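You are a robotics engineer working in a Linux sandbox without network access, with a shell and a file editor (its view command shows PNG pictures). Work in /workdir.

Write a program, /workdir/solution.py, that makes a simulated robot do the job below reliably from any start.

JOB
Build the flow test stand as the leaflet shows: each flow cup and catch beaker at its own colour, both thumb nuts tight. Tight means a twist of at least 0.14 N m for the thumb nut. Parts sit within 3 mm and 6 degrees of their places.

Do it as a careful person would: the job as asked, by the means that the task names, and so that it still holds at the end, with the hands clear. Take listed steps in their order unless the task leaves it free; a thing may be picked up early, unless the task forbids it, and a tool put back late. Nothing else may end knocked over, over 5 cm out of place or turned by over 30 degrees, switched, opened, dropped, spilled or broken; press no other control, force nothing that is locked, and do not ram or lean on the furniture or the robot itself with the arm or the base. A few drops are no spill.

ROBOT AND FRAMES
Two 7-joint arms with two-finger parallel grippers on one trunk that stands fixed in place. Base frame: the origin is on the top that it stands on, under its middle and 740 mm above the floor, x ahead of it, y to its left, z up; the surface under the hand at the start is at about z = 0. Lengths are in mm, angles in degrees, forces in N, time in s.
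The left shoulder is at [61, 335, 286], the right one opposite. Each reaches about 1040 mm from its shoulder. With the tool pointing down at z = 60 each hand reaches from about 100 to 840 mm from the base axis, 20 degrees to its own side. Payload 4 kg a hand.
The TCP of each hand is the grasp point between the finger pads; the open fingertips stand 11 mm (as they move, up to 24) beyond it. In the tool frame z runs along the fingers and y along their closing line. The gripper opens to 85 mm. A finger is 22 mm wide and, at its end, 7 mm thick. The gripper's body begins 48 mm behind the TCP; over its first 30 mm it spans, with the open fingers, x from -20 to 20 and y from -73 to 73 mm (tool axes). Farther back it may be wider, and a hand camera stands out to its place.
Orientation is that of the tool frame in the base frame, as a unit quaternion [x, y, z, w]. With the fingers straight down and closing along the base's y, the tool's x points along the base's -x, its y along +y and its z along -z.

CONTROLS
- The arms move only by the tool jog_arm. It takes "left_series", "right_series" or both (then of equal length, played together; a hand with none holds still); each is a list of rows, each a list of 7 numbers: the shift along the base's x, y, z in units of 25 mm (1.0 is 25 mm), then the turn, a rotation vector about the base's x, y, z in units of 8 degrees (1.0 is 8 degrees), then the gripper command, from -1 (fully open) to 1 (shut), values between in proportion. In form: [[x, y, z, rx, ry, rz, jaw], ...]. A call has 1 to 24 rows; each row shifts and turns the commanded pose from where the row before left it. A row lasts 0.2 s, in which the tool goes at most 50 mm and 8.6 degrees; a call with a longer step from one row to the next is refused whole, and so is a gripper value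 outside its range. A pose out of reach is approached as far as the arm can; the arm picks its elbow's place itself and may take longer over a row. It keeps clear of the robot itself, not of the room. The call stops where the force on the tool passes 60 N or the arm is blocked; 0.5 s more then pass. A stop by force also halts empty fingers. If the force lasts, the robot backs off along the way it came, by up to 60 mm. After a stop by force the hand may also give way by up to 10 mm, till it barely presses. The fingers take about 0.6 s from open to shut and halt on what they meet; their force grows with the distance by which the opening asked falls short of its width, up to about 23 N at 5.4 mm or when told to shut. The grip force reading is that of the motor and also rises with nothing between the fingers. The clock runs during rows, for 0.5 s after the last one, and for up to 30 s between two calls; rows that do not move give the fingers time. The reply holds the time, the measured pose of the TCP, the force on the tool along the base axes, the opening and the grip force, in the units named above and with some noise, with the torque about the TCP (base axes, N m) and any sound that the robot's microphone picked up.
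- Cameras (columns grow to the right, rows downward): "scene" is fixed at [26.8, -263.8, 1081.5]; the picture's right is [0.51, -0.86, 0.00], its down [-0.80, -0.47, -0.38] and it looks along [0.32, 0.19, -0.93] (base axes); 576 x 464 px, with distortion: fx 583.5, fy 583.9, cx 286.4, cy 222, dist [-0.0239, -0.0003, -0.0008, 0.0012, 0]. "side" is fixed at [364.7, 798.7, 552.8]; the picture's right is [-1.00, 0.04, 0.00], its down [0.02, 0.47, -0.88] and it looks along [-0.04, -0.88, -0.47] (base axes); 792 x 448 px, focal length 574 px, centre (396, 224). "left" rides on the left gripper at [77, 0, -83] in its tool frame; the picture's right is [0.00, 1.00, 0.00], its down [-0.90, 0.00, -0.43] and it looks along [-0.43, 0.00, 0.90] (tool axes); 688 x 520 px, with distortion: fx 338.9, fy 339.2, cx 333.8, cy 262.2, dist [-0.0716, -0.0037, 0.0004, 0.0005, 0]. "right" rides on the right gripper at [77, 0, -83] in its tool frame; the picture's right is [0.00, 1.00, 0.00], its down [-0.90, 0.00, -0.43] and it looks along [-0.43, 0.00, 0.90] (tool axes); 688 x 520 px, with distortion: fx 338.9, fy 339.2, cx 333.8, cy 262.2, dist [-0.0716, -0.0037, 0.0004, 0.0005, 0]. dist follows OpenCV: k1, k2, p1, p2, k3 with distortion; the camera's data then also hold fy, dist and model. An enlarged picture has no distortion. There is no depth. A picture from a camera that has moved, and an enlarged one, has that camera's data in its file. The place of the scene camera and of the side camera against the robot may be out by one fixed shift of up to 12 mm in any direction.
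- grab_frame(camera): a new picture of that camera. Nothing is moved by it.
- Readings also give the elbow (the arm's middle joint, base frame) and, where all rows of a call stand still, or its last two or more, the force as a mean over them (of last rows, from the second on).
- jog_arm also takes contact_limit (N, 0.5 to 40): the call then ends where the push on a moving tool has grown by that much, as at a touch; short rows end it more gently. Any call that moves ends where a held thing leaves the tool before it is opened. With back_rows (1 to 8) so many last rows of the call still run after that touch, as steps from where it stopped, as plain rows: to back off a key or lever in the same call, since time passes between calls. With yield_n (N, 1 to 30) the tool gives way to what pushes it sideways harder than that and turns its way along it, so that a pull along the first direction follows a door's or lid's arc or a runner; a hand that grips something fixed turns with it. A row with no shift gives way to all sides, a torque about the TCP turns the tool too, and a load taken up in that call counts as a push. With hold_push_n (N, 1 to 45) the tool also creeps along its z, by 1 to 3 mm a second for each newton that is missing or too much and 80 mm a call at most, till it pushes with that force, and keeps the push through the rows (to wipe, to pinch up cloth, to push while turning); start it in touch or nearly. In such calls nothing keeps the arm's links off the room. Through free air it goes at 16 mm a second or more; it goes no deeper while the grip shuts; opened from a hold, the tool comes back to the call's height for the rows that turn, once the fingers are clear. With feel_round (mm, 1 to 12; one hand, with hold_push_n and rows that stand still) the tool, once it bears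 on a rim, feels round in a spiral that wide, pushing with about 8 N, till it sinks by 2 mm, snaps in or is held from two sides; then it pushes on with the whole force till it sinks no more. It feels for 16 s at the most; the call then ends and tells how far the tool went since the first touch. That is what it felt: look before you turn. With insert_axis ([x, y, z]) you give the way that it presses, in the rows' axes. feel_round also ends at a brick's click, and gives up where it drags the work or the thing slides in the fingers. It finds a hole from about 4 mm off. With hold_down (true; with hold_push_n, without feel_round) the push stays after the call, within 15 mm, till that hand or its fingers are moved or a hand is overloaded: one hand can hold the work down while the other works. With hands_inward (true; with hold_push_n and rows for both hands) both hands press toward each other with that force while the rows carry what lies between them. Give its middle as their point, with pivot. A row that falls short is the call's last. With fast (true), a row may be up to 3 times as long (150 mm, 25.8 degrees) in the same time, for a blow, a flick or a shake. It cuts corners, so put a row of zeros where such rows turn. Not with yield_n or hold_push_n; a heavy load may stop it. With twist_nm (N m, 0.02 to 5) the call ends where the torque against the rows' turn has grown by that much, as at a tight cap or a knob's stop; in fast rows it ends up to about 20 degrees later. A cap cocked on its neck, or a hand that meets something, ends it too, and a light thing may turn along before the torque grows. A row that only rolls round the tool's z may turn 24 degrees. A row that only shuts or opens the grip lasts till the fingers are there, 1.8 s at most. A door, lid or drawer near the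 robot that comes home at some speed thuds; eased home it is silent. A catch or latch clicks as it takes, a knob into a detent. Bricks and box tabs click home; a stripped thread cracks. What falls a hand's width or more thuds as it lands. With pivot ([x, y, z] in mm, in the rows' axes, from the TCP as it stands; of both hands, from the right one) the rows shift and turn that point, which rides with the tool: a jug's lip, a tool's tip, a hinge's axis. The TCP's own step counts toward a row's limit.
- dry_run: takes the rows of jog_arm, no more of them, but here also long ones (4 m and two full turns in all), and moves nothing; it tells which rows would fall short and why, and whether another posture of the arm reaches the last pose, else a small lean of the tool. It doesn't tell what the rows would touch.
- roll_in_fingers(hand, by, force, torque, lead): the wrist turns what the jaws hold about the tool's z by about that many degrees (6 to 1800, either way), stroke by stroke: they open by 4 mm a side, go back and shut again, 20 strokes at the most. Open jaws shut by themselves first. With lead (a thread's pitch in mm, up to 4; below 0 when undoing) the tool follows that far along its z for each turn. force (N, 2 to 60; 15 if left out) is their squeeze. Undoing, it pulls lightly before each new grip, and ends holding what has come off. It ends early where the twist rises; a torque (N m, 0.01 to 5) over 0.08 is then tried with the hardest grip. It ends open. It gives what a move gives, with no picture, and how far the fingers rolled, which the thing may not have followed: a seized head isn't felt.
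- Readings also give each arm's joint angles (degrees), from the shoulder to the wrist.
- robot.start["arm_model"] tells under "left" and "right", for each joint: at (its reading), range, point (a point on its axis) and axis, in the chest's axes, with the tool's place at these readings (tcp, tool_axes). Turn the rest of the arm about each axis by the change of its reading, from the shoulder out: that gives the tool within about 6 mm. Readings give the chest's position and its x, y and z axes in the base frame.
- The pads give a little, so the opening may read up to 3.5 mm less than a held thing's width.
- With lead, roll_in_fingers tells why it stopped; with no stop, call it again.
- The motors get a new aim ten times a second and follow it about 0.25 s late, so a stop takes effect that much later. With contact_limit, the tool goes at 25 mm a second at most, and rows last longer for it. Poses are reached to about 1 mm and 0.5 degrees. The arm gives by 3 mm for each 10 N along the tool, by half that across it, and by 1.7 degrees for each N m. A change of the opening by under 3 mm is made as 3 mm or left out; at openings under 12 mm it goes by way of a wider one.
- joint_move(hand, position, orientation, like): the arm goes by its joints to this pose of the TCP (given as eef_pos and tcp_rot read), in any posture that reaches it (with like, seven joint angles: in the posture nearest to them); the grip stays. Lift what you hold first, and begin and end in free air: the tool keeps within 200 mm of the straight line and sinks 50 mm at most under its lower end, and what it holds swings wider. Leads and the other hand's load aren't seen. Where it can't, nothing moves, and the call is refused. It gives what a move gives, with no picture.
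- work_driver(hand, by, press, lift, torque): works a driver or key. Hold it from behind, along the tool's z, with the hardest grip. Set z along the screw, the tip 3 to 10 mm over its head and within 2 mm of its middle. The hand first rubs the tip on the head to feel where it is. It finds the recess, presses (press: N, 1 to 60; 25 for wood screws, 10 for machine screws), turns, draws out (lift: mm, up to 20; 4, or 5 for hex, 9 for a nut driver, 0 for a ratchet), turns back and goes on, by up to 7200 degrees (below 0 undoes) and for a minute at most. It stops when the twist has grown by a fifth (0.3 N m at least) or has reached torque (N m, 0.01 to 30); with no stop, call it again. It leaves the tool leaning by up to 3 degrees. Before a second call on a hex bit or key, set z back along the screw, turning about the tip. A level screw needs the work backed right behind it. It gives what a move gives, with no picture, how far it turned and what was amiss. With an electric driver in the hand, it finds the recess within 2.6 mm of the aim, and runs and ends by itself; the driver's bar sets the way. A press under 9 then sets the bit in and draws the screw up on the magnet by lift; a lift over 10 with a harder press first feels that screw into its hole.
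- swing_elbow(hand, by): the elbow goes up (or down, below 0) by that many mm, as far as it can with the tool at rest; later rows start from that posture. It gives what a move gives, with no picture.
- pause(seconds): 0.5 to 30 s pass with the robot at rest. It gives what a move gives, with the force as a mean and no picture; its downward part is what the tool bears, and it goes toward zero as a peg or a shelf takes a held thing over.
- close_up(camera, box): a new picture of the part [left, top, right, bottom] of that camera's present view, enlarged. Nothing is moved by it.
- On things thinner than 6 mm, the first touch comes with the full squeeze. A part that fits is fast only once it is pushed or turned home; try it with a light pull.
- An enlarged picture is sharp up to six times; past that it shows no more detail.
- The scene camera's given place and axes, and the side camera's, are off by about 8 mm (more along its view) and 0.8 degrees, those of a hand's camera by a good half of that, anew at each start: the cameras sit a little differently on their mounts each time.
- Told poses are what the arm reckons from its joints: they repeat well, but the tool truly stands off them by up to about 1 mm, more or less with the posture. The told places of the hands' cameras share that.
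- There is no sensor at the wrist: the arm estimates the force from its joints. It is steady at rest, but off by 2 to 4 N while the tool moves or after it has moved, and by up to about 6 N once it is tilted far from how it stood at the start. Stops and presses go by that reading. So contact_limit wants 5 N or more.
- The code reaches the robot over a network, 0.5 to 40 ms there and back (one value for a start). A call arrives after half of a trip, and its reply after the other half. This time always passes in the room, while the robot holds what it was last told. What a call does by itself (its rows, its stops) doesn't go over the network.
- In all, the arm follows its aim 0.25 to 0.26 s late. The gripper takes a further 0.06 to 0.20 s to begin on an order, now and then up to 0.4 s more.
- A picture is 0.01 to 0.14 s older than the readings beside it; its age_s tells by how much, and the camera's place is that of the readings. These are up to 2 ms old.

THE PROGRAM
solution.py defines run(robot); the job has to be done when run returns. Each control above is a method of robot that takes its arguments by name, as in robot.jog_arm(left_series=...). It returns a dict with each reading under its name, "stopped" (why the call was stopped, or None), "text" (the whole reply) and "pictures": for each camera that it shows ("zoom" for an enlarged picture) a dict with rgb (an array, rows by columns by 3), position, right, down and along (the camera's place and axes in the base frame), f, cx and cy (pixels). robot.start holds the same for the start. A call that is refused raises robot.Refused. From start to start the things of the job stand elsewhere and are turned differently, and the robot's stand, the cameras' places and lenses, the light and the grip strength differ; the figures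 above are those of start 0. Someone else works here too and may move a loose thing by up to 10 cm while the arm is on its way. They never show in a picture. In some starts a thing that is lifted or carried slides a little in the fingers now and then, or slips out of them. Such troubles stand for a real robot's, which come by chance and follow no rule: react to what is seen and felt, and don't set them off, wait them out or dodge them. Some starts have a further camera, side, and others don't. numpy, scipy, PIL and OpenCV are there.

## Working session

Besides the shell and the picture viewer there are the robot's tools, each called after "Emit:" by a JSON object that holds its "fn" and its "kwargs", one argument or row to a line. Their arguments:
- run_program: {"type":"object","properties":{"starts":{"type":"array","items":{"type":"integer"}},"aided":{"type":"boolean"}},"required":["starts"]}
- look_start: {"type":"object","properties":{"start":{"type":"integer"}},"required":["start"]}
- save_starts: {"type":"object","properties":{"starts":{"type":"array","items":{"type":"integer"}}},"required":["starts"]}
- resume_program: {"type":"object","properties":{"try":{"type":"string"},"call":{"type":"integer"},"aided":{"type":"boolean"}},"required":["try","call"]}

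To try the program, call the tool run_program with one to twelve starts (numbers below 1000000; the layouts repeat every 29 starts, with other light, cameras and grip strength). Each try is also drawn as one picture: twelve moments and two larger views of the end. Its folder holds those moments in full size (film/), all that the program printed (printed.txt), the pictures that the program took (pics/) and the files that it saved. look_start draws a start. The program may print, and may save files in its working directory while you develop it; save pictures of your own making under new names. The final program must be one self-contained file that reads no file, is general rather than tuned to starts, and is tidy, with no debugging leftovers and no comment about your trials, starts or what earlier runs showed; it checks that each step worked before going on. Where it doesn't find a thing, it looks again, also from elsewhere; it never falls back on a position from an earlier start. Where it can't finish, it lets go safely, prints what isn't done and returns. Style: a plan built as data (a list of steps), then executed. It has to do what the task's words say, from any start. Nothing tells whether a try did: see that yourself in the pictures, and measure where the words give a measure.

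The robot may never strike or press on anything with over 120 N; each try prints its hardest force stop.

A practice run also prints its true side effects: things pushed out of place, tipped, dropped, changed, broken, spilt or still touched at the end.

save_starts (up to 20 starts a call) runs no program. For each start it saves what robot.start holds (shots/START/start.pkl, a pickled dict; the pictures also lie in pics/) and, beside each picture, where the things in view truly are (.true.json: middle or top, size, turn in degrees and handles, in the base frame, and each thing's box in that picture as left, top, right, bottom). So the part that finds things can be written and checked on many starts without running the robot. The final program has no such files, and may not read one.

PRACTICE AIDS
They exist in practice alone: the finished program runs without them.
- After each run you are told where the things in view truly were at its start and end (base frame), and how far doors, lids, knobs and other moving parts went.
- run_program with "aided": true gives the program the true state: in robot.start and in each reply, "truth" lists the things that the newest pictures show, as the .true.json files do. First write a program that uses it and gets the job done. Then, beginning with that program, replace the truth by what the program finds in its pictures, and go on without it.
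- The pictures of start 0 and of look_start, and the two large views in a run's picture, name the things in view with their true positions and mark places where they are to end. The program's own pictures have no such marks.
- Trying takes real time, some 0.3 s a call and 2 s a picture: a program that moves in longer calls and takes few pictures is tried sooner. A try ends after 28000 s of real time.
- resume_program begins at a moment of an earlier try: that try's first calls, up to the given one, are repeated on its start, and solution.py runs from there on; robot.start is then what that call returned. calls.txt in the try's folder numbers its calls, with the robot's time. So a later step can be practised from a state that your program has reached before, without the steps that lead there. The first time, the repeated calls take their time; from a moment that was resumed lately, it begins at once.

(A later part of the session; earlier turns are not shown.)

```bash
cd /workdir && cat src/d_*.py src/e_*.py
```

```text
# ---------------------------------------------------------------------------------------------
# Pictures
# ---------------------------------------------------------------------------------------------

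TINTS = {"purple": (125, 70, 150), "green": (45, 125, 85), "orange": (215, 105, 45), "blue": (60, 125, 180),
         "white": (205, 200, 190), "black": (55, 55, 55), "wood": (190, 160, 110)}


class View:
    """A picture and its camera. The hand that carries the camera tells its place best, and hides part of it."""

    def __init__(self, picture, hand=None):
        self.rgb, self.hand = picture["rgb"], hand
        axes = np.column_stack([picture["right"], picture["down"], picture["along"]])
        self.told = frame(Rotation.from_matrix(axes).as_matrix(), picture["position"])
        if hand:
            self.told = frame((self.told @ inverse(hand.told_camera))[:3, :3], hand.pose[:3, 3]) @ hand.told_camera
        self.focal = np.array([picture["f"], picture.get("fy", picture["f"])])
        self.centre = np.array([picture["cx"], picture["cy"]]) - 0.5
        self.distortion = picture.get("dist", np.zeros(5))
        self.size = np.array(self.rgb.shape[1::-1])
        self.fingers = hand.fingers() if hand else None
        self.mask = None

    @property
    def pose(self):
        return self.told @ self.hand.mount if self.hand else self.told

    @property
    def eye(self):
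        return self.pose[:3, 3]

    @property
    def hidden(self):
        """Which pixels the hand's own fingers cover, as its camera is now known to sit."""
        if self.mask is None or self.mask[0] is not self.hand.mount:
            self.mask = self.hand.mount, self.covered_by([self.fingers], 1.0)
        return self.mask[1]

    def move(self, motion):
        """Takes the picture to have been made from a pose that differs by this much."""
        self.told, self.fingers = motion @ self.told, Thing(self.fingers.shape, motion @ self.fingers.pose)

    def lens(self, local):
        """The pixels of points in the camera's frame; points behind it land far outside the picture."""
        depth = np.maximum(local[..., 2], 1e-3)
        x, y = local[..., 0] / depth, local[..., 1] / depth
        k1, k2, p1, p2, k3 = (float(k) for k in self.distortion)
        r2 = np.minimum(x * x + y * y, 2.5)
        gain = 1 + r2 * (k1 + r2 * (k2 + r2 * k3)) + 2 * np.clip(p1 * y + p2 * x, -0.1, 0.1)
        return np.stack([x * gain + p2 * r2, y * gain + p1 * r2], -1) * self.focal + self.centre

    def project(self, points):
        return self.lens(apply(inverse(self.pose), points))

    def shows(self, pixels, border=0):
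        return ((pixels >= border) & (pixels <= self.size - 1 - border)).all(-1)

    def sample(self, image, pixels):
        """The image's values at a two-dimensional array of pixels."""
        pixels = np.clip(pixels, -9, 9999).astype(np.float32)
        return cv2.remap(image, pixels[..., 0], pixels[..., 1], cv2.INTER_LINEAR, borderMode=cv2.BORDER_REPLICATE)

    def covered_by(self, things, grow=2.0):
        """Which pixels the things cover, each solid grown by so many mm."""
        mask = np.zeros(self.rgb.shape[:2], np.uint8)
        for thing, solid in ((thing, solid) for thing in things for solid in thing.shape.solids):
            local = apply(inverse(self.pose) @ thing.pose, solid.skin(max(np.ptp(solid.corners, axis=0)) / 8))
            local = local[local[:, 2] > 8]
            if len(local):
                hull = cv2.convexHull(np.clip(self.lens(local), -4000, 4000).astype(np.int32))
                cv2.fillConvexPoly(mask, hull, 1)
                width = 2 * grow * self.focal[0] / max(np.median(local[:, 2]), 40)
                cv2.polylines(mask, [hull], True, 1, int(np.clip(width, 1, 200)))
        return mask.astype(bool)


def match_stand(view, yaws=range(-30, 31, 3)):
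    """The stand's pose that best explains a picture, with how well it does (1 at best)."""
    cell = 3.0
    xs, ys = np.arange(-105, 75, cell), np.arange(-180, 180, cell)
    points = grid(xs, ys, [BASE_TOP])
    template = np.tile(TINTS["wood"], (len(points), 1))
    paints = [("white", SLAB), *RINGS.items(), *SQUARES.items(), *(("black", seat) for seat in BLACK_SEATS)]
    for colour, solid in paints:
        template[solid.distance(points) < 0.5] = TINTS[colour]

    def stressed(rgb):
        level = np.log(cv2.GaussianBlur(rgb.astype(np.float32), (0, 0), 1.2) + 20)
        return level - 0.7 * level.mean(-1, keepdims=True)

    template = stressed(template.reshape(len(xs), len(ys), 3))
    us, vs = np.arange(-50, 800, cell), np.arange(-750, 750, cell)
    best = (0.0, frame())
    for yaw in yaws:
        pixels = view.project(apply(turn(Z, yaw), grid(us, vs, [BASE_TOP]))).reshape(len(us), len(vs), 2)
        top_view = np.where(view.shows(pixels)[..., None], view.sample(view.rgb, pixels), TINTS["wood"])
        top_view = stressed(top_view)
        scores = cv2.matchTemplate(top_view, template, cv2.TM_CCOEFF_NORMED)
        i, j = np.unravel_index(scores.argmax(), scores.shape)
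        if scores[i, j] > best[0]:
            best = (float(scores[i, j]), turn(Z, yaw) @ shift((us[i] - xs[0], vs[j] - ys[0], 0)))
    return best


# ---------------------------------------------------------------------------------------------
# Fitting a model's edges to pictures
# ---------------------------------------------------------------------------------------------

Fit = namedtuple("Fit", "pose support edges information")
FREE = (30, 30, 30, 20, 20, 20)
RESTING = (20, 20, 1.5, 2, 2, 20)


def in_sight(eyes, points, things, margin=0.8, skip=3.0):
    """Whether the line from each point to its eye is free of the things, beyond its first few mm."""
    directions, lengths = unit(eyes - points), np.minimum(norm(eyes - points) - 15, 240)
    gone, free = np.full(len(points), skip), np.ones(len(points), bool)
    for _ in range(30):
        going = np.flatnonzero(free & (gone < lengths))
        if not len(going):
            break
        gaps = clearance(things, points[going] + gone[going, None] * directions[going], 0, 25.0)
        free[going], gone[going] = gaps > margin, gone[going] + gaps + 2.5
    return free


def visible_edges(thing, view, blockers):
    """The thing's edge points and directions, in its own frame, that the view shows."""
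    step = max(norm(thing.shape.bounds.high - thing.shape.bounds.low) / 90, 2.0)
    points, tangents = thing.shape.outline(apply(inverse(thing.pose), view.eye[None])[0], step)
    placed = apply(thing.pose, points)
    pixels = view.project(placed)
    seen = view.shows(pixels, 6)
    seen[seen] = ~view.hidden[tuple(pixels[seen, ::-1].astype(int).T)]
    seen[seen] = in_sight(view.eye, placed[seen], [blocker for blocker in blockers if blocker is not thing])
    return points[seen], tangents[seen]


def find_edges(view, points, tangents, reach):
    """Looks across each edge point for an edge in the picture, within reach (mm).

    Returns how far off it lies (mm), the direction in space that this is measured along, the edge's
    contrast and the size of a pixel there.
    """
    pixels = view.project(points)
    along = unit(view.project(points + 0.3 * tangents) - pixels)
    across = along[:, ::-1] * [1, -1]
    normals = unit(np.cross(tangents, points - view.eye))
    scale = np.sum((view.project(points + normals) - pixels) * across, 1)
    normals, scale = normals * np.sign(scale)[:, None], abs(scale)
    step = np.maximum(reach * scale / 8, 0.7)
    offsets = np.arange(-13, 14) * step[:, None]
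    strip = pixels[:, None] + offsets[..., None] * across[:, None]
    slide = (along * np.clip(0.6 * scale, 1, 4)[:, None])[:, None]
    level = np.log(sum(view.sample(view.rgb, strip + side * slide).astype(np.float32) for side in (-1, 0, 1)) + 45)
    slope = norm(level[:, 4:] + 2 * (level[:, 3:-1] - level[:, 1:-3]) - level[:, :-4]) / 4
    before, peak, after = slope[:, :-2], slope[:, 1:-1], slope[:, 2:]
    fraction = np.clip(0.5 * (before - after) / np.minimum(before + after - 2 * peak, -1e-6), -0.5, 0.5)
    misses = (offsets[:, 3:-3] + fraction * step[:, None]) / scale[:, None]
    nearness = np.exp(-(misses / np.maximum(reach, 1.5 / scale)[:, None]) ** 2)
    merit = np.where((peak >= before) & (peak > after), peak / (peak + 0.25) * nearness, 0)
    best = np.arange(len(points)), merit.argmax(1)
    return misses[best], normals, np.where(merit[best] > 0, peak[best], 0), 1 / scale


def fit(thing, views, blockers=(), doubt=FREE, reaches=(5, 4, 3, 2, 1.3, 0.8), axes=np.eye(3)):
    """The pose near the thing's own at which its edges best meet those in the views.

    doubt says how far off the thing may be in shift and turn along the axes. The support of the result is
    the share of the visible edge points that are found in the pictures.
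    """
    basis = np.kron(np.eye(2), axes)
    prior = basis @ np.diag(1 / np.square(doubt)) @ basis.T
    pose, support, count, information = thing.pose, 0.0, 0, prior
    blockers = [blocker for blocker in blockers if blocker is not thing]
    for index, reach in enumerate(reaches):
        if index % 3 == 0:
            outlines = [(view, *visible_edges(Thing(thing.shape, pose), view, blockers)) for view in views]
            outlines = [outline for outline in outlines if len(outline[1]) > 5]
        if not outlines:
            return Fit(pose, 0.0, 0, prior)
        found = [find_edges(view, apply(pose, points), tangents @ pose[:3, :3].T, reach)
                 for view, points, tangents in outlines]
        misses, normals, contrast, pixel = (np.concatenate(column) for column in zip(*found))
        levers = np.vstack([points for _, points, _ in outlines]) @ pose[:3, :3].T
        effect = np.hstack([normals, np.radians(np.cross(levers, normals))])
        trust = contrast ** 2 / (contrast ** 2 + 0.06 ** 2) / (0.3 + pixel) ** 2
        drift, motion = motion_between(thing.pose, pose), np.zeros(6)
        for _ in range(4):
            left = (misses - effect @ motion) / np.maximum(0.4 * reach, 0.6 * pixel)
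            weights = trust / (1 + left ** 2) ** 1.5
            information = prior + effect.T @ (weights[:, None] * effect)
            motion = np.linalg.solve(information, effect.T @ (weights * misses) - prior @ drift)
        pose = displaced(pose, motion)
        left = (misses - effect @ motion) / (0.5 + 0.7 * pixel)
        support, count = np.mean(np.clip(contrast / 0.1 - 0.4, 0, 1) * np.exp(-left ** 4)), len(misses)
    return Fit(pose, float(support), count, information)


def calibrate(hand, stand, turned, others=(), blockers=()):
    """Finds how a hand's camera truly sits. Returns the stand's pose and the least support of the turned views.

    The turned views show the base from one posture with only the wrist turned, so they share the arm's error.
    """
    yaw = np.degrees(np.arctan2(stand[1, 0], stand[0, 0]))
    views = [*turned, *others]
    slacks = [(0.15, 0.02)] * len(turned) + [(0.8, 0.06)] * len(others)
    guesses = [stand] * len(views) if others else [match_stand(view, yaw + np.arange(-3, 4, 1.5))[1] for view in views]
    for reaches in ((6, 5, 4, 3, 2, 1.3), (2, 1.3, 0.8, 0.8)):
        fits = [fit(Thing(BASE, guess), [view], blockers, (30, 30, 10, 1, 1, 5), reaches)
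                for view, guess in zip(views, guesses)]
        sightings = []
        for view, result, slack in zip(views, fits, slacks):
            if result.edges > 150 and result.support > 0.45:
                spreading = np.linalg.inv(result.information) + np.diag(np.repeat(slack, 3) ** 2)
                sightings.append((view, inverse(view.pose) @ result.pose, np.linalg.cholesky(np.linalg.inv(spreading)).T))

        def poses(unknowns):
            return displaced(frame(), unknowns[:6]), displaced(stand, np.insert(unknowns[6:], 2, [0, 0, 0]))

        def misses(unknowns):
            mount, base = poses(unknowns)
            return np.concatenate([unknowns[:6] / [10, 10, 10, 1, 1, 1]] + [
                weight @ motion_between(base, view.told @ mount @ sight) for view, sight, weight in sightings])

        hand.mount, stand = poses(least_squares(misses, np.zeros(9), loss="soft_l1").x)
        guesses = [stand] * len(views)
    return stand, min(result.support for result in fits[:len(turned)])
```

```bash
cd /workdir && cat src/f_*.py
```

```text
# ---------------------------------------------------------------------------------------------
# Finding parts: the views vote on where in space each colour is, and edge fits test the best places
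# ---------------------------------------------------------------------------------------------

# The hue and its half width (degrees) and the least strength of each colour, in the plane of log(R/G) and log(G/B).
HUES = {"green": (160, 24, 0.3), "blue": (205, 21, 0.22), "purple": (305, 27, 0.25), "red": (10, 17, 0.5),
        "orange": (41, 13, 0.68), "brass": (74, 9, 0.55), "lime": (95, 12, 0.5)}
BOARD_CHROMA, TABLE_CHROMA = (0.16, 0.29), (0.27, 0.42)
VOXEL = 4.0

Sighting = namedtuple("Sighting", "score kind colour fit views")


def ground(points):
    """The height of the table, the board or the base under points of the stand's frame."""
    return np.max([np.where((abs(points - box.corners.mean(0)) < (box.high - box.low) / 2)[..., :2].all(-1), box.high[2], 0)
                   for box in (BOARD, SLAB)], 0)


def colour_maps(view, stand, colours):
    """For each colour, how surely each pixel has it, after balancing the picture on the wood."""
    level = np.log(cv2.GaussianBlur(view.rgb, (0, 0), 0.8).astype(np.float32) + 6)
    chroma = level[..., :2] - level[..., 1:]
    wood = grid(spread(-300, 200, 12), spread(-560, 560, 12), [0.0])
    wood[:, 2] = ground(wood)
    pixels = view.project(apply(stand, wood))
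    seen = view.shows(pixels) & (wood[:, 2] < BASE_TOP)
    seen[seen] = ~view.hidden[tuple(pixels[seen, ::-1].astype(int).T)]
    if seen.sum() > 30:
        expected = np.where(wood[seen, 2:] > 0, BOARD_CHROMA, TABLE_CHROMA)
        chroma -= np.median(chroma[tuple(pixels[seen, ::-1].astype(int).T)] - expected, 0).clip(-0.2, 0.2)
    strength, hue = cv2.cartToPolar(chroma[..., 0], chroma[..., 1], angleInDegrees=True)

    def sureness(colour):
        if colour == "grey":
            return np.clip((0.27 - strength) / 0.1, 0, 1)
        middle, width, least = HUES[colour]
        return (np.clip((width - abs((hue - middle + 180) % 360 - 180)) / 4 + 0.5, 0, 1)
                * np.clip((strength - least) / 0.15 + 0.5, 0, 1))

    return [sureness(colour) for colour in colours]


class Votes:
    """For each colour, the share of the views that see it at each point above a patch of the table."""

    def __init__(self, views, stand, fixed, known, colours, area):
        self.stand, self.colours = stand, list(colours)
        (x0, y0), (x1, y1) = area
        self.floor = grid(np.arange(x0, x1, VOXEL), np.arange(y0, y1, VOXEL), [0.0])
        self.floor[:, 2] = ground(self.floor)
        self.size = (len(np.arange(x0, x1, VOXEL)), len(np.arange(y0, y1, VOXEL)))
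        heights = np.arange(0, 120, VOXEL)
        totals = np.zeros((len(heights), *self.size, len(self.colours) + 2), np.uint16)
        for view in views:
            free = ~(view.hidden | view.covered_by([fixed["leaflet"], fixed["sill"], *known]))
            wooden = free & view.covered_by([fixed["table"]], 0) & ~view.covered_by([fixed["base"], fixed["leaflet's foot"]])
            layers = [image * (wooden if colour == "grey" else free)
                      for colour, image in zip(self.colours, colour_maps(view, stand, self.colours))]
            image = (np.dstack(layers + [free, wooden]) * np.float32(255)).astype(np.uint8)
            to_camera = inverse(view.pose) @ stand
            eye = inverse(to_camera)[:3, 3]
            local = apply(to_camera, self.floor).astype(np.float32).reshape(*self.size, 3)
            steep = (norm((self.floor - eye)[:, :2]) < 1.25 * eye[2]).reshape(*self.size, 1)
            for total, height in zip(totals, heights):
                pixels = np.where(steep, view.lens(local + np.float32(height * to_camera[:3, 2])).clip(-9, 9999), -9)
                total += cv2.remap(image, pixels.astype(np.float32), None, cv2.INTER_NEAREST)
        self.totals = totals

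    def volume(self, colour):
        voters = self.totals[..., -1 if colour == "grey" else -2]
        return self.totals[..., self.colours.index(colour)] / (voters + np.float32(200))

    def candidates(self, kind, colour, most):
        """The poses at which a part best fills the colour's volume, with nothing of that colour beside it."""
        border = int(norm(kind.shape.bounds.high) / VOXEL) + 12
        volume = np.pad(self.volume(colour), ((0, 0), (border, border), (border, border)))
        reach = int(np.clip(kind.shape.bounds.high[2] / VOXEL, 1, 7))
        likely = ndimage.maximum_filter(ndimage.uniform_filter(volume[1:].max(0), 3), 2 * reach + 1) > 0.4
        cells = np.argwhere(likely[border:-border, border:-border])
        if not len(cells):
            return []
        strides, flat = np.array([volume.shape[2], 1, volume[0].size]), volume.ravel()
        origins = (cells + border) @ strides[:2]
        places, scores = self.floor[cells @ (self.size[1], 1)], []
        for rest in range(len(kind.rests)):
            scores.append(np.array([flat[origins[:, None] + filled @ strides].mean(1)
                                    - flat[origins[:, None] + empty @ strides].mean(1)
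                                    for _, filled, empty in resting_poses(kind, rest)]))
        best, found = np.max([score.max(0) for score in scores], 0), []
        for _ in range(most):
            if best.max() < 0.2:
                break
            close = norm(places - places[best.argmax()]) < 10 + 0.6 * kind.shape.bounds.high.max()
            for rest, score in enumerate(scores):
                index, cell = np.unravel_index((score * close).argmax(), score.shape)
                if score[index, cell] > 0.6 * best.max():
                    pose = self.stand @ shift(places[cell]) @ resting_poses(kind, rest)[index][0]
                    found.append((float(score[index, cell]), pose))
            best[close] = 0
        return found


def set_down(kind, rest):
    """The pose of a part that rests on the plane z = 0 with its middle over the origin."""
    return shift(-apply(frame(kind.rests[rest, :3, :3]), kind.shape.skin(3))[:, 2].min() * Z) @ kind.rests[rest]


@lru_cache(None)
def resting_poses(kind, rest):
    """For each heading of a part that rests over the origin: its pose, voxels that it colours and voxels beside it."""
    step = np.clip(np.degrees(7 / kind.shape.bounds.high.max()), 3, 30)
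    poses = []
    for pose in turn(Z, spread(0, 360, step)) @ set_down(kind, rest):
        if all(unlikeness(kind, pose, other) > step / 2 for other in poses):
            poses.append(pose)
    return [(pose, *probes(apply(pose, core(kind.painted or kind.shape, 3)), kind.mirrors)) for pose in poses]


def probes(points, only_top):
    """A sample of the voxels that points lie in, and of voxels beside them."""
    filled = np.rint(points[points[:, 2] > points[:, 2].max() - (1 if only_top else 999)] / VOXEL).astype(int)
    roof = np.full((100, 100), -1)
    np.maximum.at(roof, tuple((filled[:, :2] + 50).T), filled[:, 2])
    apart, nearest = ndimage.distance_transform_edt(roof < 0, return_indices=True)
    beside = (apart > 2.2) & (apart < 3.3)
    empty = np.column_stack([np.argwhere(beside) - 50, roof[tuple(nearest[:, beside])]])
    return [voxels[np.random.default_rng(0).permutation(len(voxels))[:count]] for voxels, count in ((filled, 130), (empty, 50))]


def unlikeness(kind, one, other):
    """By how many degrees two attitudes of a part differ, as far as that shows."""
    axes = [2] if kind.round else [0, 1, 2]
    return min(angle_between(one[:3, axes].T, (other @ flip)[:3, axes].T).max() for flip in (frame(), *kind.flips))


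def twin(kind, pose, like):
    """Of the poses in which a part looks as it does in this one, the nearest to another."""
    pose = max((pose @ flip for flip in (frame(), *kind.flips)), key=lambda pose: np.sum((pose * like)[:3, 2 * kind.round:3]))
    if kind.round:
        swing = unit(np.cross(like[:3, 2], pose[:3, 2]) + 1e-6 * like[:3, 0]) * angle_between(like[:3, 2], pose[:3, 2])
        return displaced(like, np.append((pose - like)[:3, 3], swing))
    return pose


def misfit(part, pose):
    """How far the part's farthest point is from where it would be in another pose."""
    skin = part.shape.skin(12)
    return norm(apply(part.pose, skin) - apply(twin(part.kind, pose, part.pose), skin)).max()


def best_views(views, point, count, blockers):
    """The views that show a point best, preferring those from different sides."""
    def shows(view):
        pixel = view.project(point[None])[0]
        return (view.shows(pixel, 15) and not view.hidden[int(pixel[1]), int(pixel[0])]
                and in_sight(view.eye, point[None], blockers, skip=25.0)[0])

    left, chosen = [view for view in views if shows(view)], []
    while left and len(chosen) < count:
        chosen.append(min(left, key=lambda view: norm(view.eye - point) * (1 + sum(
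            np.exp(-(angle_between(view.eye - point, other.eye - point) / 20) ** 2) for other in chosen))))
        left.remove(chosen[-1])
    return chosen


def overlap(one, other):
    """How deep two things run into each other."""
    if norm(one.position - other.position) > norm(one.shape.bounds.high) + norm(other.shape.bounds.high):
        return 0.0
    return max(-convex(a.shape).distance(apply(inverse(a.pose) @ b.pose, core(b.shape, 3)), 0).min()
               for a, b in ((one, other), (other, one)))


def rests_on(upper, lower):
    return upper.position[2] > lower.position[2] and clearance([lower], apply(upper.pose, upper.shape.skin(3))).min() < 1


@lru_cache(None)
def convex(shape):
    """The shape with its hollows filled."""
    def filled(solid):
        if not isinstance(solid, Lathe):
            return solid
        outside = solid.section[solid.section[:, 1].argmin():solid.section[:, 1].argmax() + 1]
        return Lathe([(0, outside[0, 1]), *outside, (0, outside[-1, 1])], solid.at[:2])

    return Shape(*map(filled, shape.solids))


@lru_cache(None)
def core(shape, step):
    """Points throughout the shape and its hollows."""
    points = grid(*(middles(low, high, step) for low, high in zip(shape.bounds.low, shape.bounds.high)))
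    return points[convex(shape).distance(points, 1) < -1]


def look_alikes(kind, pose):
    """Poses that are easily taken for this one: end for end, slid along a long part, or tipped another way."""
    body = (kind.painted if kind.mirrors else kind.shape).bounds
    middle, size = (body.low + body.high) / 2, body.high - body.low
    others = []
    if unlikeness(kind, frame(), turn(X, 180)) > 90:
        across = min(np.eye(3)[:2], key=lambda axis: abs(pose[2, :3] @ axis))
        others.append(pose @ shift(middle) @ turn(across, 180) @ shift(-middle))
    if not kind.round and abs(pose[2, size.argmax()]) < 0.5:
        others += [start @ shift(slide * np.eye(3)[size.argmax()]) for start in (pose, *others)
                   for slide in (-45, -30, -15, 15, 30, 45)]
    if kind.round and pose[2, 2] < 0.99 and size.max() < 1.5 * size.min():
        attitudes = [frame(), *(turn(Z, spread(0, 300, 60))[:, None] @ turn(Y, [45, 90])).reshape(-1, 4, 4)]
        others += [shift(pose[:3, 3]) @ attitude for attitude in attitudes]
    return others


def sight(kind, pose, views, blockers):
    """Fits a part that rests near a pose. The support falls where it would float, sink in or stand on its head."""
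    result = fit(Thing(kind.shape, pose), views, blockers, (8, 8, 4, 12, 12, 12), (5, 4, 3, 2, 1.3, 1))
    gap = clearance(blockers, apply(result.pose, kind.shape.skin(4))).min()
    odd = 0.04 * np.clip(abs(gap) - 2, 0, 8) + 0.05 * (kind.round and unlikeness(kind, result.pose, frame()) > 125)
    return result._replace(support=result.support - odd if result.edges > 20 * len(views[:2]) else 0.0)


def best_look_alike(kind, result, views, blockers):
    """The best fit among a fit and those of its look-alikes. Of two that fit alike, the one with more edges wins."""
    def merit(result):
        return result.support + 0.15 * np.log(result.edges + 1)

    for _ in range(2):
        best = max([result, *(sight(kind, pose, views, blockers) for pose in look_alikes(kind, result.pose))], key=merit)
        if merit(best) < merit(result) + 0.01:
            break
        result = best
    return result


def settled(kind, pose, things):
    """The pose made upright if it nearly is, and set down on what it nearly rests on."""
    pose = min((pose @ flip for flip in (frame(), *kind.flips)), key=lambda pose: -round(pose[2, 2], 2))
    if kind.round:
        pose = pose @ turn(Z, np.degrees(np.arctan2(-pose[2, 1], -pose[2, 0])))
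    for axis in pose[:3, :3].T[2 if kind.round else 0:]:
        axis = axis * np.sign(axis[2])
        if 0.01 < angle_between(axis, Z) < (6 if kind.round else 2):
            pose = displaced(pose, np.append([0, 0, 0], unit(np.cross(axis, Z)) * angle_between(axis, Z)))
    lifts = np.arange(-3, 3.1, 0.5)
    touching = clearance(things, apply(pose, kind.shape.skin(4)) + lifts[:, None, None] * Z).min(1) < 0
    return shift(lifts[touching.argmin()] * Z) @ pose if touching[0] and not touching[-1] else pose


def find_parts(missing, views, stand, fixed, known, area):
    """Looks for the missing parts in the views and gives a pose to each that is found."""
    wanted = Counter((part.kind, part.colour) for part in missing)
    votes = Votes(views, stand, fixed, known, {colour for _, colour in wanted}, area)
    blockers, sightings = [*fixed.values(), *known], []
    for (kind, colour), count in wanted.items():
        for fill, pose in votes.candidates(kind, colour, count + 3):
            nearby = best_views(views, pose[:3, 3], 5, [fixed["leaflet"], *known])
            if len(nearby) > 1:
                result = sight(kind, pose, nearby, blockers)
                sightings.append(Sighting(result.support + 0.5 * fill, kind, colour, result, nearby))
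    found = []
    for score, kind, colour, result, nearby in sorted(sightings, key=lambda sighting: -sighting.score):
        takers = [part for part in missing if (part.kind, part.colour) == (kind, colour) and part.pose is None]
        if takers and score > 0.4 and all(overlap(Thing(kind.shape, result.pose), other) < 3 for other in found):
            best = best_look_alike(kind, result, nearby, blockers)
            if score - result.support + best.support > 0.6:
                takers[0].pose, takers[0].views = settled(kind, best.pose, blockers), nearby
                takers[0].score = score - result.support + best.support
                found.append(takers[0])
    return sightings
```

```bash
cd /workdir && cat src/g_*.py
```

```text
# ---------------------------------------------------------------------------------------------
# Moving the arms
# ---------------------------------------------------------------------------------------------

DOWN = turn(Y, 180)
PARKED = np.array([0.0, -10, 0, 95, 0, 25, 0])
TRAVEL_GAP, LINK_GAP = 18.0, 12.0
OPEN_TABLE = Box((-220, 140), (-430, 430), (-1000, 2000))
HALF_STEP = np.array([0.55, 0.55, 0.9, 0.28, 0.28, 0.28])


class Setback(Exception):
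    """Something did not go as planned; the step may be tried again."""


class Refusal(Setback):
    """The robot has turned a call down."""


class Mishap(Setback):
    """Something was dropped or bumped, so what is built may have been disturbed."""


class Hand:
    """One arm with its gripper: the last readings, what it holds and how its camera truly sits."""

    def __init__(self, start, side):
        self.side, self.arm = side, Arm(start, side)
        self.mount = frame()
        self.opening = FULL_OPENING
        self.load, self.hold, self.origin = None, frame(), None
        self.read(start)
        self.told_camera = inverse(self.pose) @ View(start["pictures"][side]).told
        self.blank = View(start["pictures"][side], self)

    def read(self, reply):
        self.posture = np.array(reply[self.side + "_joint angles"], float)
        self.pose = frame(Rotation.from_quat(reply[self.side + "_tcp_rot"]).as_matrix(), reply[self.side + "_eef_pos"])
        self.width = float(np.clip(reply[self.side + "_grip_width"], 0, FULL_OPENING))
        if self.load:
            self.load.pose = self.pose @ self.hold

    def lose(self):
        """Notes that the load is no longer in the fingers, and returns it."""
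        part, self.load = self.load, None
        part.forget()
        return part

    def is_at(self, posture):
        """Whether the tool and the elbow are where this posture has them."""
        (joints, wanted), _, (tool, goal) = self.arm.forward(np.array([self.posture, posture]))
        return norm(motion_between(tool, goal)) < 4 and norm(joints - wanted).max() < 60

    def spheres(self):
        """The gripper and its load as spheres in the tool frame."""
        spheres = gripper_spheres(round(max(self.width, self.opening)))
        if self.load:
            spheres = np.vstack([spheres, np.insert(apply(self.hold, self.load.shape.skin(12)), 3, 0, 1)])
        return spheres

    def body(self, posture):
        """The arm in a posture, as an obstacle for the other arm."""
        centres, radii = self.arm.link_spheres(posture)
        head = apply(self.arm.forward(posture)[2], np.array([[0, 0, -25], [25, 0, -110], [20, 0, -185]]))
        return Thing(Shape(Balls(np.vstack([centres, head]), np.append(radii, [75, 90, 75]))), frame())

    def as_it_stands(self):
        """The arm and its load as obstacles."""
        return [self.body(self.posture), *([self.load] if self.load else [])]

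    def fingers(self):
        return Thing(gripper(round(self.width)), self.pose)


class Arms:
    """Moves both arms through the room without touching what is known to be in it."""

    def __init__(self, robot):
        self.robot = robot
        self.hands = [Hand(robot.start, side) for side in ("right", "left")]
        self.fixed, self.parts = {}, []
        self.haze = None
        self.random = np.random.default_rng(0)

    @property
    def stand(self):
        return self.fixed["base"].pose

    def other(self, hand):
        return self.hands[hand is self.hands[0]]

    def call(self, control, **arguments):
        try:
            reply = getattr(self.robot, control)(**arguments)
        except self.robot.Refused as refusal:
            raise Refusal(f"{control} was refused: {refusal}") from None
        for hand in self.hands:
            before = hand.width
            hand.read(reply)
            if hand.load and hand.width < 0.5 * before:
                raise Mishap(f"the {hand.lose().kind.name} slipped out of the fingers")
        return reply

    def scenery(self, but=()):
        """The fixed things, the parts that stand about, and the haze in which parts not yet found may stand."""
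        but = [*but, *(hand.load for hand in self.hands), None]
        things = [*self.fixed.values(), *self.parts, self.haze, POLE, *(hand.arm.column for hand in self.hands)]
        return [thing for thing in things if thing not in but and thing.pose is not None]

    def obstacles(self, hand, but=()):
        """All that a hand has to avoid once the other arm is parked."""
        return self.scenery(but) + [self.other(hand).body(PARKED), BEHIND_POLE]

    def link_gaps(self, hand, postures, things):
        centres, radii = hand.arm.link_spheres(postures)
        return clearance([thing for thing in things if thing is not hand.arm.column], centres, radii).min(-1) - LINK_GAP

    def gaps(self, hand, postures, things):
        """The room around the arm, the gripper and its load in each posture."""
        spheres = hand.spheres()
        tool = clearance(things, apply(hand.arm.forward(postures)[2], spheres[:, :3]), spheres[:, 3], TRAVEL_GAP + 5)
        return np.minimum(tool.min(-1), self.link_gaps(hand, postures, things))

    def postures(self, hand, goals, things, near=None):
        """For each goal, the most comfortable posture that has room for the links, and its discomfort."""
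        rough = hand.arm.rough_postures(goals)
        margin = hand.arm.margin(rough)
        discomfort = abs(rough[..., 2]) / 60 + abs(rough[..., 4]) / 180 + np.maximum(25 - margin, 0) / 15
        discomfort += np.maximum(abs(rough[..., 0]) - 90, 0) / 20 + (0 if near is None else norm(rough - near) / 200)
        usable = margin > JOINT_MARGIN + 2
        usable[usable] = self.link_gaps(hand, rough[usable], things) > 10
        discomfort = np.where(usable, discomfort, np.inf)
        best = np.nan_to_num(rough[np.arange(len(goals)), discomfort.argmin(1)])
        postures = hand.arm.follow(best, goals, 4)
        return postures, np.where(hand.arm.margin(postures) > JOINT_MARGIN, discomfort.min(1), np.inf)

    def vias(self, arm, ends):
        """Postures that a way between two others might lead through: above the ends, near the tool's straight line, and any."""
        tools, shares = arm.forward(ends)[2], self.random.uniform(0, 1, (150, 1))
        between = ends[0] + shares * (ends[1] - ends[0])
        lifted = arm.follow(ends, shift(np.outer([40, 90, 160, 240], Z))[:, None] @ tools).reshape(-1, 7)
        line = tools[0, :3, 3] + shares * (tools[1] - tools[0])[:3, 3] + self.random.uniform((-70, -70, 0), (70, 70, 150), (150, 3))
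        direct = arm.follow(between, frame(arm.forward(between)[2][:, :3, :3], line))
        scattered = between + self.random.normal([0, -12, 0, 0, 0, 0, 0], [20, 20, 20, 20, 20, 25, 30], (150, 7))
        vias = np.vstack([lifted, np.where(np.arange(150)[:, None] % 2, direct, scattered)])
        return vias[arm.margin(vias) > 3]

    def exposure(self, arm, postures):
        """How bad a place the tool is in for carrying something: high up, or away from the open part of the table."""
        places = apply(inverse(self.stand), arm.forward(postures)[2][..., :3, 3])
        return (places[..., 2] / 150) ** 2 + np.maximum(OPEN_TABLE.distance(places), 0) / 20

    def route(self, hand, goal):
        """Postures that lead to the goal by straight joint moves with room all the way; none if no way is found."""
        things, ends = self.scenery() + self.other(hand).as_it_stands(), np.array([hand.posture, goal])
        vias = self.vias(hand.arm, ends)
        nodes = np.vstack([ends, vias[self.gaps(hand, vias, things) > 8][:55]])
        wanted = np.minimum(self.gaps(hand, nodes, things) - 1.5, TRAVEL_GAP)
        moves = nodes - nodes[:, None]
        lengths = norm(moves * [1, 1, 0.6, 0.8, 0.4, 0.4, 0.15]) + 15
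        risks = [self.exposure(hand.arm, nodes[:, None] + share * moves) if hand.load else 0 for share in (0.2, 0.5, 0.8)]
        costs, checked = lengths * (1 + np.mean(risks, 0)), set()
        while True:
            distances, before = dijkstra(costs, indices=0, return_predecessors=True)
            if np.isinf(distances[1]):
                return []
            path = [1]
            while path[0]:
                path.insert(0, before[path[0]])
            for a, b in zip(path, path[1:]):
                if (a, b) not in checked:
                    share = spread(0, 1, 1.3 / lengths[a, b])
                    tight = np.minimum(wanted[a] + share * lengths[a, b], wanted[b] + (1 - share) * lengths[a, b])
                    gaps = self.gaps(hand, nodes[a] + share[:, None] * moves[a, b], things)
                    if (gaps < np.minimum((tight + min(wanted[a], wanted[b])) / 2, TRAVEL_GAP)).any():
                        costs[a, b] = costs[b, a] = 0
                        break
                    checked.add((a, b))
            else:
                return nodes[path[1:]]

    def travel(self, hand, goal):
        """Takes the arm to a posture through free air, after parking the other."""
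        if hand.is_at(goal):
            return
        if goal is not PARKED:
            self.travel(self.other(hand), PARKED)
        if not any(self.try_route(hand, goal) for _ in range(5)):
            raise Setback(f"the {hand.side} arm has no free way")

    def try_route(self, hand, goal):
        """Takes the arm to a posture if a way is found and the arm keeps to it."""
        route = self.route(hand, goal)
        return len(route) > 0 and all(self.swing(hand, hand.posture, posture) for posture in route)

    def swing(self, hand, start, end):
        """A straight joint move, in pieces so short that the tool cannot stray. Tells whether it ended as meant."""
        first, middle, last = hand.arm.forward(np.array([start, (start + end) / 2, end]))[2]
        if norm((middle - (first + last) / 2)[:3, 3]) > 45 or abs(end - start)[:6].max() > 75:
            return self.swing(hand, start, (start + end) / 2) and self.swing(hand, (start + end) / 2, end)
        with suppress(Refusal):
            reply = self.call("joint_move", hand=hand.side, position=last[:3, 3].tolist(),
                              orientation=Rotation.from_matrix(last[:3, :3]).as_quat().tolist(), like=end.tolist())
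            if reply["stopped"] and not hand.is_at(end):
                raise Mishap(f"the {hand.side} arm stopped on its way: {reply['stopped']}")
        return hand.is_at(end)

    def rows(self, hand, rows, **options):
        """Plays rows of motions (mm and degrees) with the fingers at the hand's opening."""
        jaw = float(np.clip(1 - 2 * hand.opening / FULL_OPENING, -1, 1))
        series = [(np.asarray(row) / [25, 25, 25, 8, 8, 8]).tolist() + [jaw] for row in rows]
        for first in range(0, len(series), 24):
            reply = self.call("jog_arm", **{hand.side + "_series": series[first:first + 24]}, **options)
            if reply["stopped"]:
                break
        return reply

    def jog(self, hand, goal, step=20.0, rest=0, **options):
        """Moves the tool straight to a pose. Tells whether it got there without being stopped."""
        motion = motion_between(hand.pose, goal)
        count = int(max(norm(motion[:3]) / step, norm(motion[3:]) / min(step / 2, 7))) + 1
        if hand.arm.margin(hand.arm.follow(hand.posture, goal, 8)) < 1:
            raise Setback(f"the {hand.side} arm is at the end of its reach")
        return not self.rows(hand, [motion / count] * count + [np.zeros(6)] * rest, **options)["stopped"]

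    def home_in(self, hand, goal):
        """Takes the tool to a pose close by, as nearly as the arm's smallest steps allow."""
        self.jog(hand, goal, rest=2)
        for _ in range(3):
            left = motion_between(hand.pose, goal)
            if (abs(left) > HALF_STEP).any():
                self.rows(hand, [np.clip(left, -5, 5) * (abs(left) > HALF_STEP), np.zeros(6), np.zeros(6)])

    def grip(self, hand, opening):
        hand.opening = float(np.clip(opening, 0, FULL_OPENING))
        self.rows(hand, [np.zeros(6)])

    def look(self, hand):
        return View(self.robot.grab_frame(camera=hand.side)["pictures"][hand.side], hand)

    def look_from(self, hand, posture, opening=FULL_OPENING):
        self.travel(hand, posture)
        hand.opening = opening
        self.rows(hand, [np.zeros(6)] * (2 if hand.load or abs(opening - hand.width) < 3 else 5))
        return self.look(hand)

    def sees(self, cameras, spots, more=()):
        """For each camera pose and spot, whether the camera shows it past the fingers and the big things."""
        blank = self.hands[0].blank
        pixels = blank.lens(apply(inverse(cameras), spots))
        free = (~blank.covered_by([blank.fingers], 5)).astype(np.uint8)
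        seen = blank.shows(pixels, 30) & (blank.sample(free, pixels) > 0)
        eyes, spots = np.broadcast_arrays(cameras[:, None, :3, 3], spots)
        big = [self.fixed["leaflet"], self.fixed["sill"], POLE, *(hand.arm.column for hand in self.hands), *more]
        seen[seen] = in_sight(eyes[seen], spots[seen], big, 5, 12.0)
        return seen

    def sides_seen(self, cameras, spots):
        """For each camera pose and spot, from which of six sides the camera sees it: five around it, or above."""
        sight = cameras[:, None, :3, 3] - spots
        steep = angle_between(sight, Z)
        sector = np.where(steep < 12, 5, np.arctan2(sight[..., 1], sight[..., 0]) * 2.5 / np.pi % 5).astype(int)
        return (self.sees(cameras, spots) & (steep < 50))[..., None] & (sector[..., None] == np.arange(6))

    def side_view(self, hand, spots, across):
        """Takes the hand to where its camera sees the spots along a level direction, as nearly as it can.

        The other arm stays where it is. Tells whether there was such a place.
        """
        other, middle = self.other(hand), spots.mean(0)
        heading, steep, distance, roll = grid(range(0, 360, 20), (35, 48, 60), (200, 260, 320), range(0, 360, 45)).T
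        cameras = (shift(middle) @ turn(Z, heading) @ turn(Y, steep) @ shift(np.outer(distance, Z))
                   @ turn(X, 180) @ turn(Z, roll) @ turn(X, -12))
        tools, things, spheres = cameras @ inverse(hand.told_camera), self.scenery() + other.as_it_stands() + [BEHIND_POLE], hand.spheres()
        postures, costs = self.postures(hand, tools, things)
        usable = np.isfinite(costs)
        usable[usable] = clearance(things, apply(tools[usable], spheres[:, :3]), spheres[:, 3]).min(1, initial=30) > 25
        if not usable.any():
            return False
        marks = apply(self.stand, grid((SQUARE_X, 0), list(STATIONS.values()), [BASE_TOP]))
        held = [other.fingers(), *([other.load] if other.load else [])]
        seen = 0.7 * self.sees(cameras[usable], spots, held[:1]).mean(1) + 0.3 * self.sees(cameras[usable], marks, held).mean(1)
        squareness = abs(cameras[usable, :3, 2] @ across)
        costs = costs[usable] / 2 + 12 * (1 - seen) + 6 * (1 - squareness) + distance[usable] / 60
        for index in np.argsort(costs)[:5]:
            if seen[index] > 0.5 and self.try_route(hand, postures[usable][index]):
                self.rows(hand, [np.zeros(6)] * 2)
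                return True
        return False

    def vantage_points(self, spots, height, pitch, most, earlier=()):
        """Hands and postures from which, together with earlier views, each spot is seen from several sides."""
        low, high = spots.min(0) - pitch, spots.max(0) + pitch
        places = grid(middles(low[0], high[0], pitch), middles(low[1], high[1], pitch), [height])
        tools = (shift(places)[:, None] @ turn(Z, np.arange(0, 360, 45)) @ DOWN).reshape(-1, 4, 4)
        options, cameras, costs = [], [], []
        for hand in self.hands:
            things, spheres = self.obstacles(hand), hand.spheres()
            postures, discomfort = self.postures(hand, tools, things)
            usable = np.isfinite(discomfort)
            usable[usable] = clearance(things, apply(tools[usable], spheres[:, :3]), spheres[:, 3]).min(1) > 25
            options += [(hand, posture) for posture in postures[usable]]
            cameras += list(tools[usable] @ hand.told_camera)
            costs += list(discomfort[usable] + norm(tools[usable, :3, 3] - hand.arm.shoulder) / 300 + 2 * hand.is_at(PARKED))
        if not options:
            return []
        sides = self.sides_seen(np.array(cameras + [view.pose for view in earlier]), spots)
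        chosen, sides, covered = [], sides[:len(options)], sides[len(options):].any(0)
        for _ in range(most):
            worth = np.array([1, 1, 0.7, 0.15, 0.03, 0.01, 0])[covered.sum(1)]
            gains = (sides & ~covered).any(2) @ worth / (1 + 0.05 * np.array(costs))
            if gains.max() > 0:
                chosen.append(options[gains.argmax()])
                covered |= sides[gains.argmax()]
        return sorted(chosen, key=lambda option: (option[0].is_at(PARKED), option[0].side, option[1][6]))
```

```bash
cd /workdir && cat src/h_*.py
```

```text
# ---------------------------------------------------------------------------------------------
# Choosing a grip that suits both the place where a part lies and the place where it is to go
# ---------------------------------------------------------------------------------------------

Grip = namedtuple("Grip", "tool width standoff cost")
Station = namedtuple("Station", "cost tool opening way posture")
Carry = namedtuple("Carry", "cost hand grip pick place")

LEAST_GAP, GOOD_GAP = 1.5, 7.0
HEADROOM, HOVER, SLACK = 45.0, 8.0, 7.0


@lru_cache(None)
def grips(kind):
    """The ways to hold a part at its bands, for many leans and depths of the fingers: tool poses in its frame."""
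    skin, found = kind.shape.skin(3), []
    for band, lean in product(kind.bands, range(-165, 181, 15)):
        tip, axis = fingertip(band.width), middles(band.low, band.high, 0.5)
        heights = spread(band.low - 5, band.high + 5, max(2.5, len(axis) / 14)) if lean % 180 else spread(band.low, band.high, 2)
        for z, depth in product(heights, (-3, -1, 1, 3, 5, 8, 12) if lean % 180 else (2,)):
            tool = shift(z * Z) @ turn(Z, band.spin) @ turn(Y, lean) @ DOWN @ shift((depth - tip) * Z)
            across, _, along = apply(inverse(tool), np.outer(axis, Z)).T
            padded = (abs(across) < 10) & (along < tip - 1) & (along > tip - 35)
            local = apply(inverse(tool), skin)
            if padded.sum() >= 9 and gripper(round(band.width) + 6).distance(local, 5).min() > 2.2:
                inset = np.minimum(tip - along, 11 - abs(across))[padded].max()
                firmness = min(padded.sum() / min(len(axis), 36), 1) + min(inset, 8) / 8
                standoff = tip - local[abs(local[:, 0]) < 30, 2].min() + 35
                found.append(Grip(tool, band.width, standoff, 2 * (2 - firmness) + (band.high - z) / 80 + band.cost))
    return found


def spins(kind):
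    """The turns about its own axis that make no difference to a part."""
    return turn(Z, np.arange(0, 360, 15 if kind.round else 180))


def slant_cost(tools):
    slant = angle_between(tools[..., :3, 2], -Z)
    return np.where(slant < 92, slant / 60 + (slant / 55) ** 2, np.inf)


def along(way, step=12.0):
    """Offsets all along a way that starts at zero and leads through the given offsets."""
    corners = np.vstack([np.zeros(3), way])
    return np.vstack([a + np.outer(spread(0, 1, step / norm(b - a)), b - a) for a, b in zip(corners, corners[1:])])


def ways_out(part, things):
    """Ways along which the part comes free: straight up if it can, else aside first."""
    up = (part.kind.entry + HEADROOM + 10) * Z
    sideways = turn(Z, np.arange(0, 360, 30))[:, :3, 0]
    ways = [[up]] + [[reach * side + rise * Z, reach * side + up]
                     for reach, rise in ((12, 20), (35, 25), (35, 3), (80, 3)) for side in sideways]
    skin = apply(part.pose, part.shape.skin(6))
    least = min(clearance(things, skin).min(), 0) - 1.5

    def is_free(way):
        offsets = along(way, 6)
        gaps = clearance(things, skin + offsets[:, None]).min(1)
        return (gaps > np.minimum(least + np.maximum(offsets[:, 2] - 35, 0) / 4, 8)).all()

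    return [np.array(way) for way in islice(filter(is_free, ways), 1 if is_free(ways[0]) else 4)]


class Planner(Arms):
    """Works out how to take a part from where it is to a seat."""

    def __init__(self, robot):
        super().__init__(robot)
        self.shunned, self.least_gap = [], LEAST_GAP

    def tightness(self, tools, opening, way, things, leeway=0.0):
        """What it costs that the gripper comes close to things along a way; infinite where it has no room."""
        spheres, least = gripper_spheres(round(opening)), self.least_gap - leeway
        floors = [self.fixed["table"], self.fixed["board"]]
        points = apply(tools, spheres[:, :3])
        gaps = np.where(clearance(floors, points, spheres[:, 3], 5).min(1) > least, GOOD_GAP, least)
        others = [thing for thing in things if thing not in floors]
        for offsets in np.broadcast_to(way, (len(tools), *way.shape[-2:])).swapaxes(0, 1):
            free = gaps > least
            room = clearance(others, points[free] + offsets[free, None], spheres[:, 3], GOOD_GAP)
            gaps[free] = np.minimum(gaps[free], room.min(1, initial=GOOD_GAP))
        return np.where(gaps > least, 4 * (1 - gaps / GOOD_GAP) ** 2, np.inf)

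    def blindness(self, tools, things, standoff=0.0):
        """What it costs that things block the camera's view of the place to grip, from so far back."""
        line = np.linspace(self.hands[0].told_camera[:3, 3] - standoff * Z, 10 * Z, 12)[:-4]
        return 3.0 * (clearance(things, apply(tools, line), 0, 8).min(1) < 8)

    def best_station(self, hand, stations, entries, things, near=None):
        """The cheapest of the stations that the arm can work at, with its posture at the entry to it."""
        if not stations:
            return None
        tools = np.array([station.tool for station in stations])
        postures, discomfort = self.postures(hand, tools, things, near)
        costs = discomfort + [station.cost for station in stations]
        for tool in (tool for owner, tool in self.shunned if owner is hand):
            costs += 2.5 * np.exp(-(norm((tools - tool)[:, :3, 3]) / 25) ** 2 - np.square(tools - tool)[:, :3, :3].sum((1, 2)))
        for index in np.argsort(costs)[:min(np.isfinite(costs).sum(), 6)]:
            station = stations[index]
            ends = hand.arm.follow(postures[index], shift([entries[index], *station.way]) @ station.tool, 8)
            if hand.arm.margin(ends).min() > JOINT_MARGIN and self.link_gaps(hand, ends, things).min() > 3:
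                return station._replace(cost=costs[index], posture=ends[0])
        return None

    def picks(self, part, grip, ways, things):
        """The tool poses with room to reach in, close on the part and draw it out; and the way in to each."""
        tools = part.pose @ spins(part.kind) @ grip.tool
        tools = tools[np.isfinite(slant_cost(tools))]
        shut = slant_cost(tools) + self.tightness(tools, grip.width, np.zeros((1, 3)), things)
        tools, shut = tools[np.isfinite(shut)], shut[np.isfinite(shut)]
        if not len(tools):
            return [], []
        entries = -grip.standoff * tools[:, :3, 2]
        openings = np.minimum(grip.width + np.array([22, 14, 7]), FULL_OPENING)
        reaching = [self.tightness(tools, opening, entries[:, None] * spread(0, 1, 0.2)[:, None], things) + narrow
                    for opening, narrow in zip(openings, (0, 0.4, 1.2))]
        drawing = [self.tightness(tools, grip.width, along(way, 25)[1:], things) for way in ways]
        costs = shut + np.min(reaching, 0) + np.min(drawing, 0) + self.blindness(tools, things, grip.standoff)
        usable = np.flatnonzero(np.isfinite(costs))
        return [Station(costs[i], tools[i], openings[np.argmin(reaching, 0)[i]], ways[np.argmin(drawing, 0)[i]], None)
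                for i in usable], entries[usable]

    def places(self, kind, seats, tool, width, things):
        """The tool poses with room to lower the part into one of the seats and let go; and the way in to each."""
        tools = (seats[:, None] @ spins(kind) @ tool).reshape(-1, 4, 4)
        tools = tools[np.isfinite(slant_cost(tools))]
        if not len(tools):
            return [], []
        way = np.array([(kind.entry + HEADROOM) * Z])
        costs = slant_cost(tools) + self.tightness(tools, width + SLACK, along(way, 20), things)
        costs += sum(self.blindness(shift(height * Z) @ tools, things) for height in (0, kind.entry + HOVER)) / 2
        stations = [Station(cost, tool, width + SLACK, way, None) for cost, tool in zip(costs, tools) if np.isfinite(cost)]
        return stations, [way[0]] * len(stations)

    def plan_carry(self, part, seats):
        """The best way found to carry the part to one of the seats, or None."""
        things, options = self.scenery([part]), grips(part.kind)
        ways = ways_out(part, things)
        spun = spins(part.kind) @ np.array([grip.tool for grip in options])[:, None]
        corners = np.array([grid([-11, 11], [-grip.width / 2, grip.width / 2], [fingertip(grip.width)]) for grip in options])

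        def least_cost(poses):
            tools = poses[:, None, None] @ spun
            tips = apply(inverse(self.stand) @ tools, corners[:, None])
            return np.where((tips[..., 2] > ground(tips) + self.least_gap).all(-1), slant_cost(tools), np.inf).min((0, 2))

        bounds = least_cost(part.pose[None]) + least_cost(seats) + [grip.cost for grip in options]
        best = Carry(np.inf, None, None, None, None)
        for index in np.argsort(bounds)[:300 if ways else 0]:
            if bounds[index] + 2 >= best.cost:
                break
            grip = options[index]
            picks = self.picks(part, grip, ways, things)
            places = picks[0] and self.places(part.kind, seats, grip.tool, grip.width, things)
            for hand in self.hands if places else ():
                around = self.obstacles(hand, [part])
                pick = self.best_station(hand, *picks, around)
                place = pick and self.best_station(hand, *places, around, pick.posture)
                if place:
                    carry = Carry(grip.cost + pick.cost + place.cost + 0.3 * hand.is_at(PARKED), hand, grip, pick, place)
                    best = min(best, carry, key=lambda carry: carry.cost)
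        return best if best.hand else None

    def stops(self, part, near):
        """Stacks of poses in which the part can rest on flat ground with room around it, best on its way to a point."""
        reach = norm(part.shape.bounds.high[1:])
        spots = grid(spread(-260, 300, 20), spread(-500, 500, 20), [0.0])
        heights = ground(spots[:, None] + grid([-reach, 0, reach], [-reach, 0, reach], [0]))
        spots[:, 2] = heights.max(1)
        spots = apply(self.stand, spots[(np.ptp(heights, axis=1) == 0) & (spots[:, 2] < BASE_TOP)])
        things = self.scenery([part, self.fixed["table"], self.fixed["board"]])
        room = clearance(things, spots[:, None] + np.outer([10, 80, 150], Z), 0, reach + 60).min(1) - reach
        detour = norm(spots - near) + norm(spots - part.position)
        merit = 4 * room - detour / 2 - np.maximum(200 - spots[:, 0], 0) - OPEN_TABLE.distance(apply(inverse(self.stand), spots)).clip(0)
        merit[(room < 15) | (norm((spots - part.position)[:, :2]) < 60)] = -np.inf
        for _ in range(6):
            if np.isfinite(merit).any():
                spot = spots[merit.argmax()]
                merit[norm(spots - spot) < 110] = -np.inf
                for rest in range(part.kind.safe_rests):
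                    yield shift(spot) @ turn(Z, np.arange(0, 360, 45)) @ set_down(part.kind, rest)

    def plan_relay(self, part, seat):
        """A carry to a free spot from which the part can be taken on to its seat, or at least is better placed."""
        origin, relays, makeshift = part.pose, [], None
        for stops in self.stops(part, seat[:3, 3]):
            for _ in range(3):
                carry = len(stops) and len(relays) < 3 and self.plan_carry(part, stops)
                if not carry:
                    break
                part.pose = carry.place.tool @ inverse(carry.grip.tool)
                onward, stop, part.pose = self.plan_carry(part, seat[None]), part.pose, origin
                if onward:
                    relays.append(carry._replace(cost=carry.cost + onward.cost))
                    break
                if not makeshift or stop[2, 2] > makeshift[0] + 0.1:
                    makeshift = stop[2, 2], carry
                stops = stops[[unlikeness(part.kind, stop, other) > 50 for other in stops]]
        return min(relays, key=lambda carry: carry.cost, default=makeshift and makeshift[1])

    def plan_removal(self, part):
        """A carry that takes a part out of the way to a free spot, or None."""
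        return next(filter(None, (self.plan_carry(part, stops) for stops in self.stops(part, part.position))), None)

    def hinders(self, neighbours, part):
        """Whether a part that is hard to get at could be taken away if these neighbours were gone."""
        parts, self.parts = self.parts, [other for other in self.parts if other not in neighbours]
        carry, self.parts = self.plan_removal(part), parts
        return carry is not None
```

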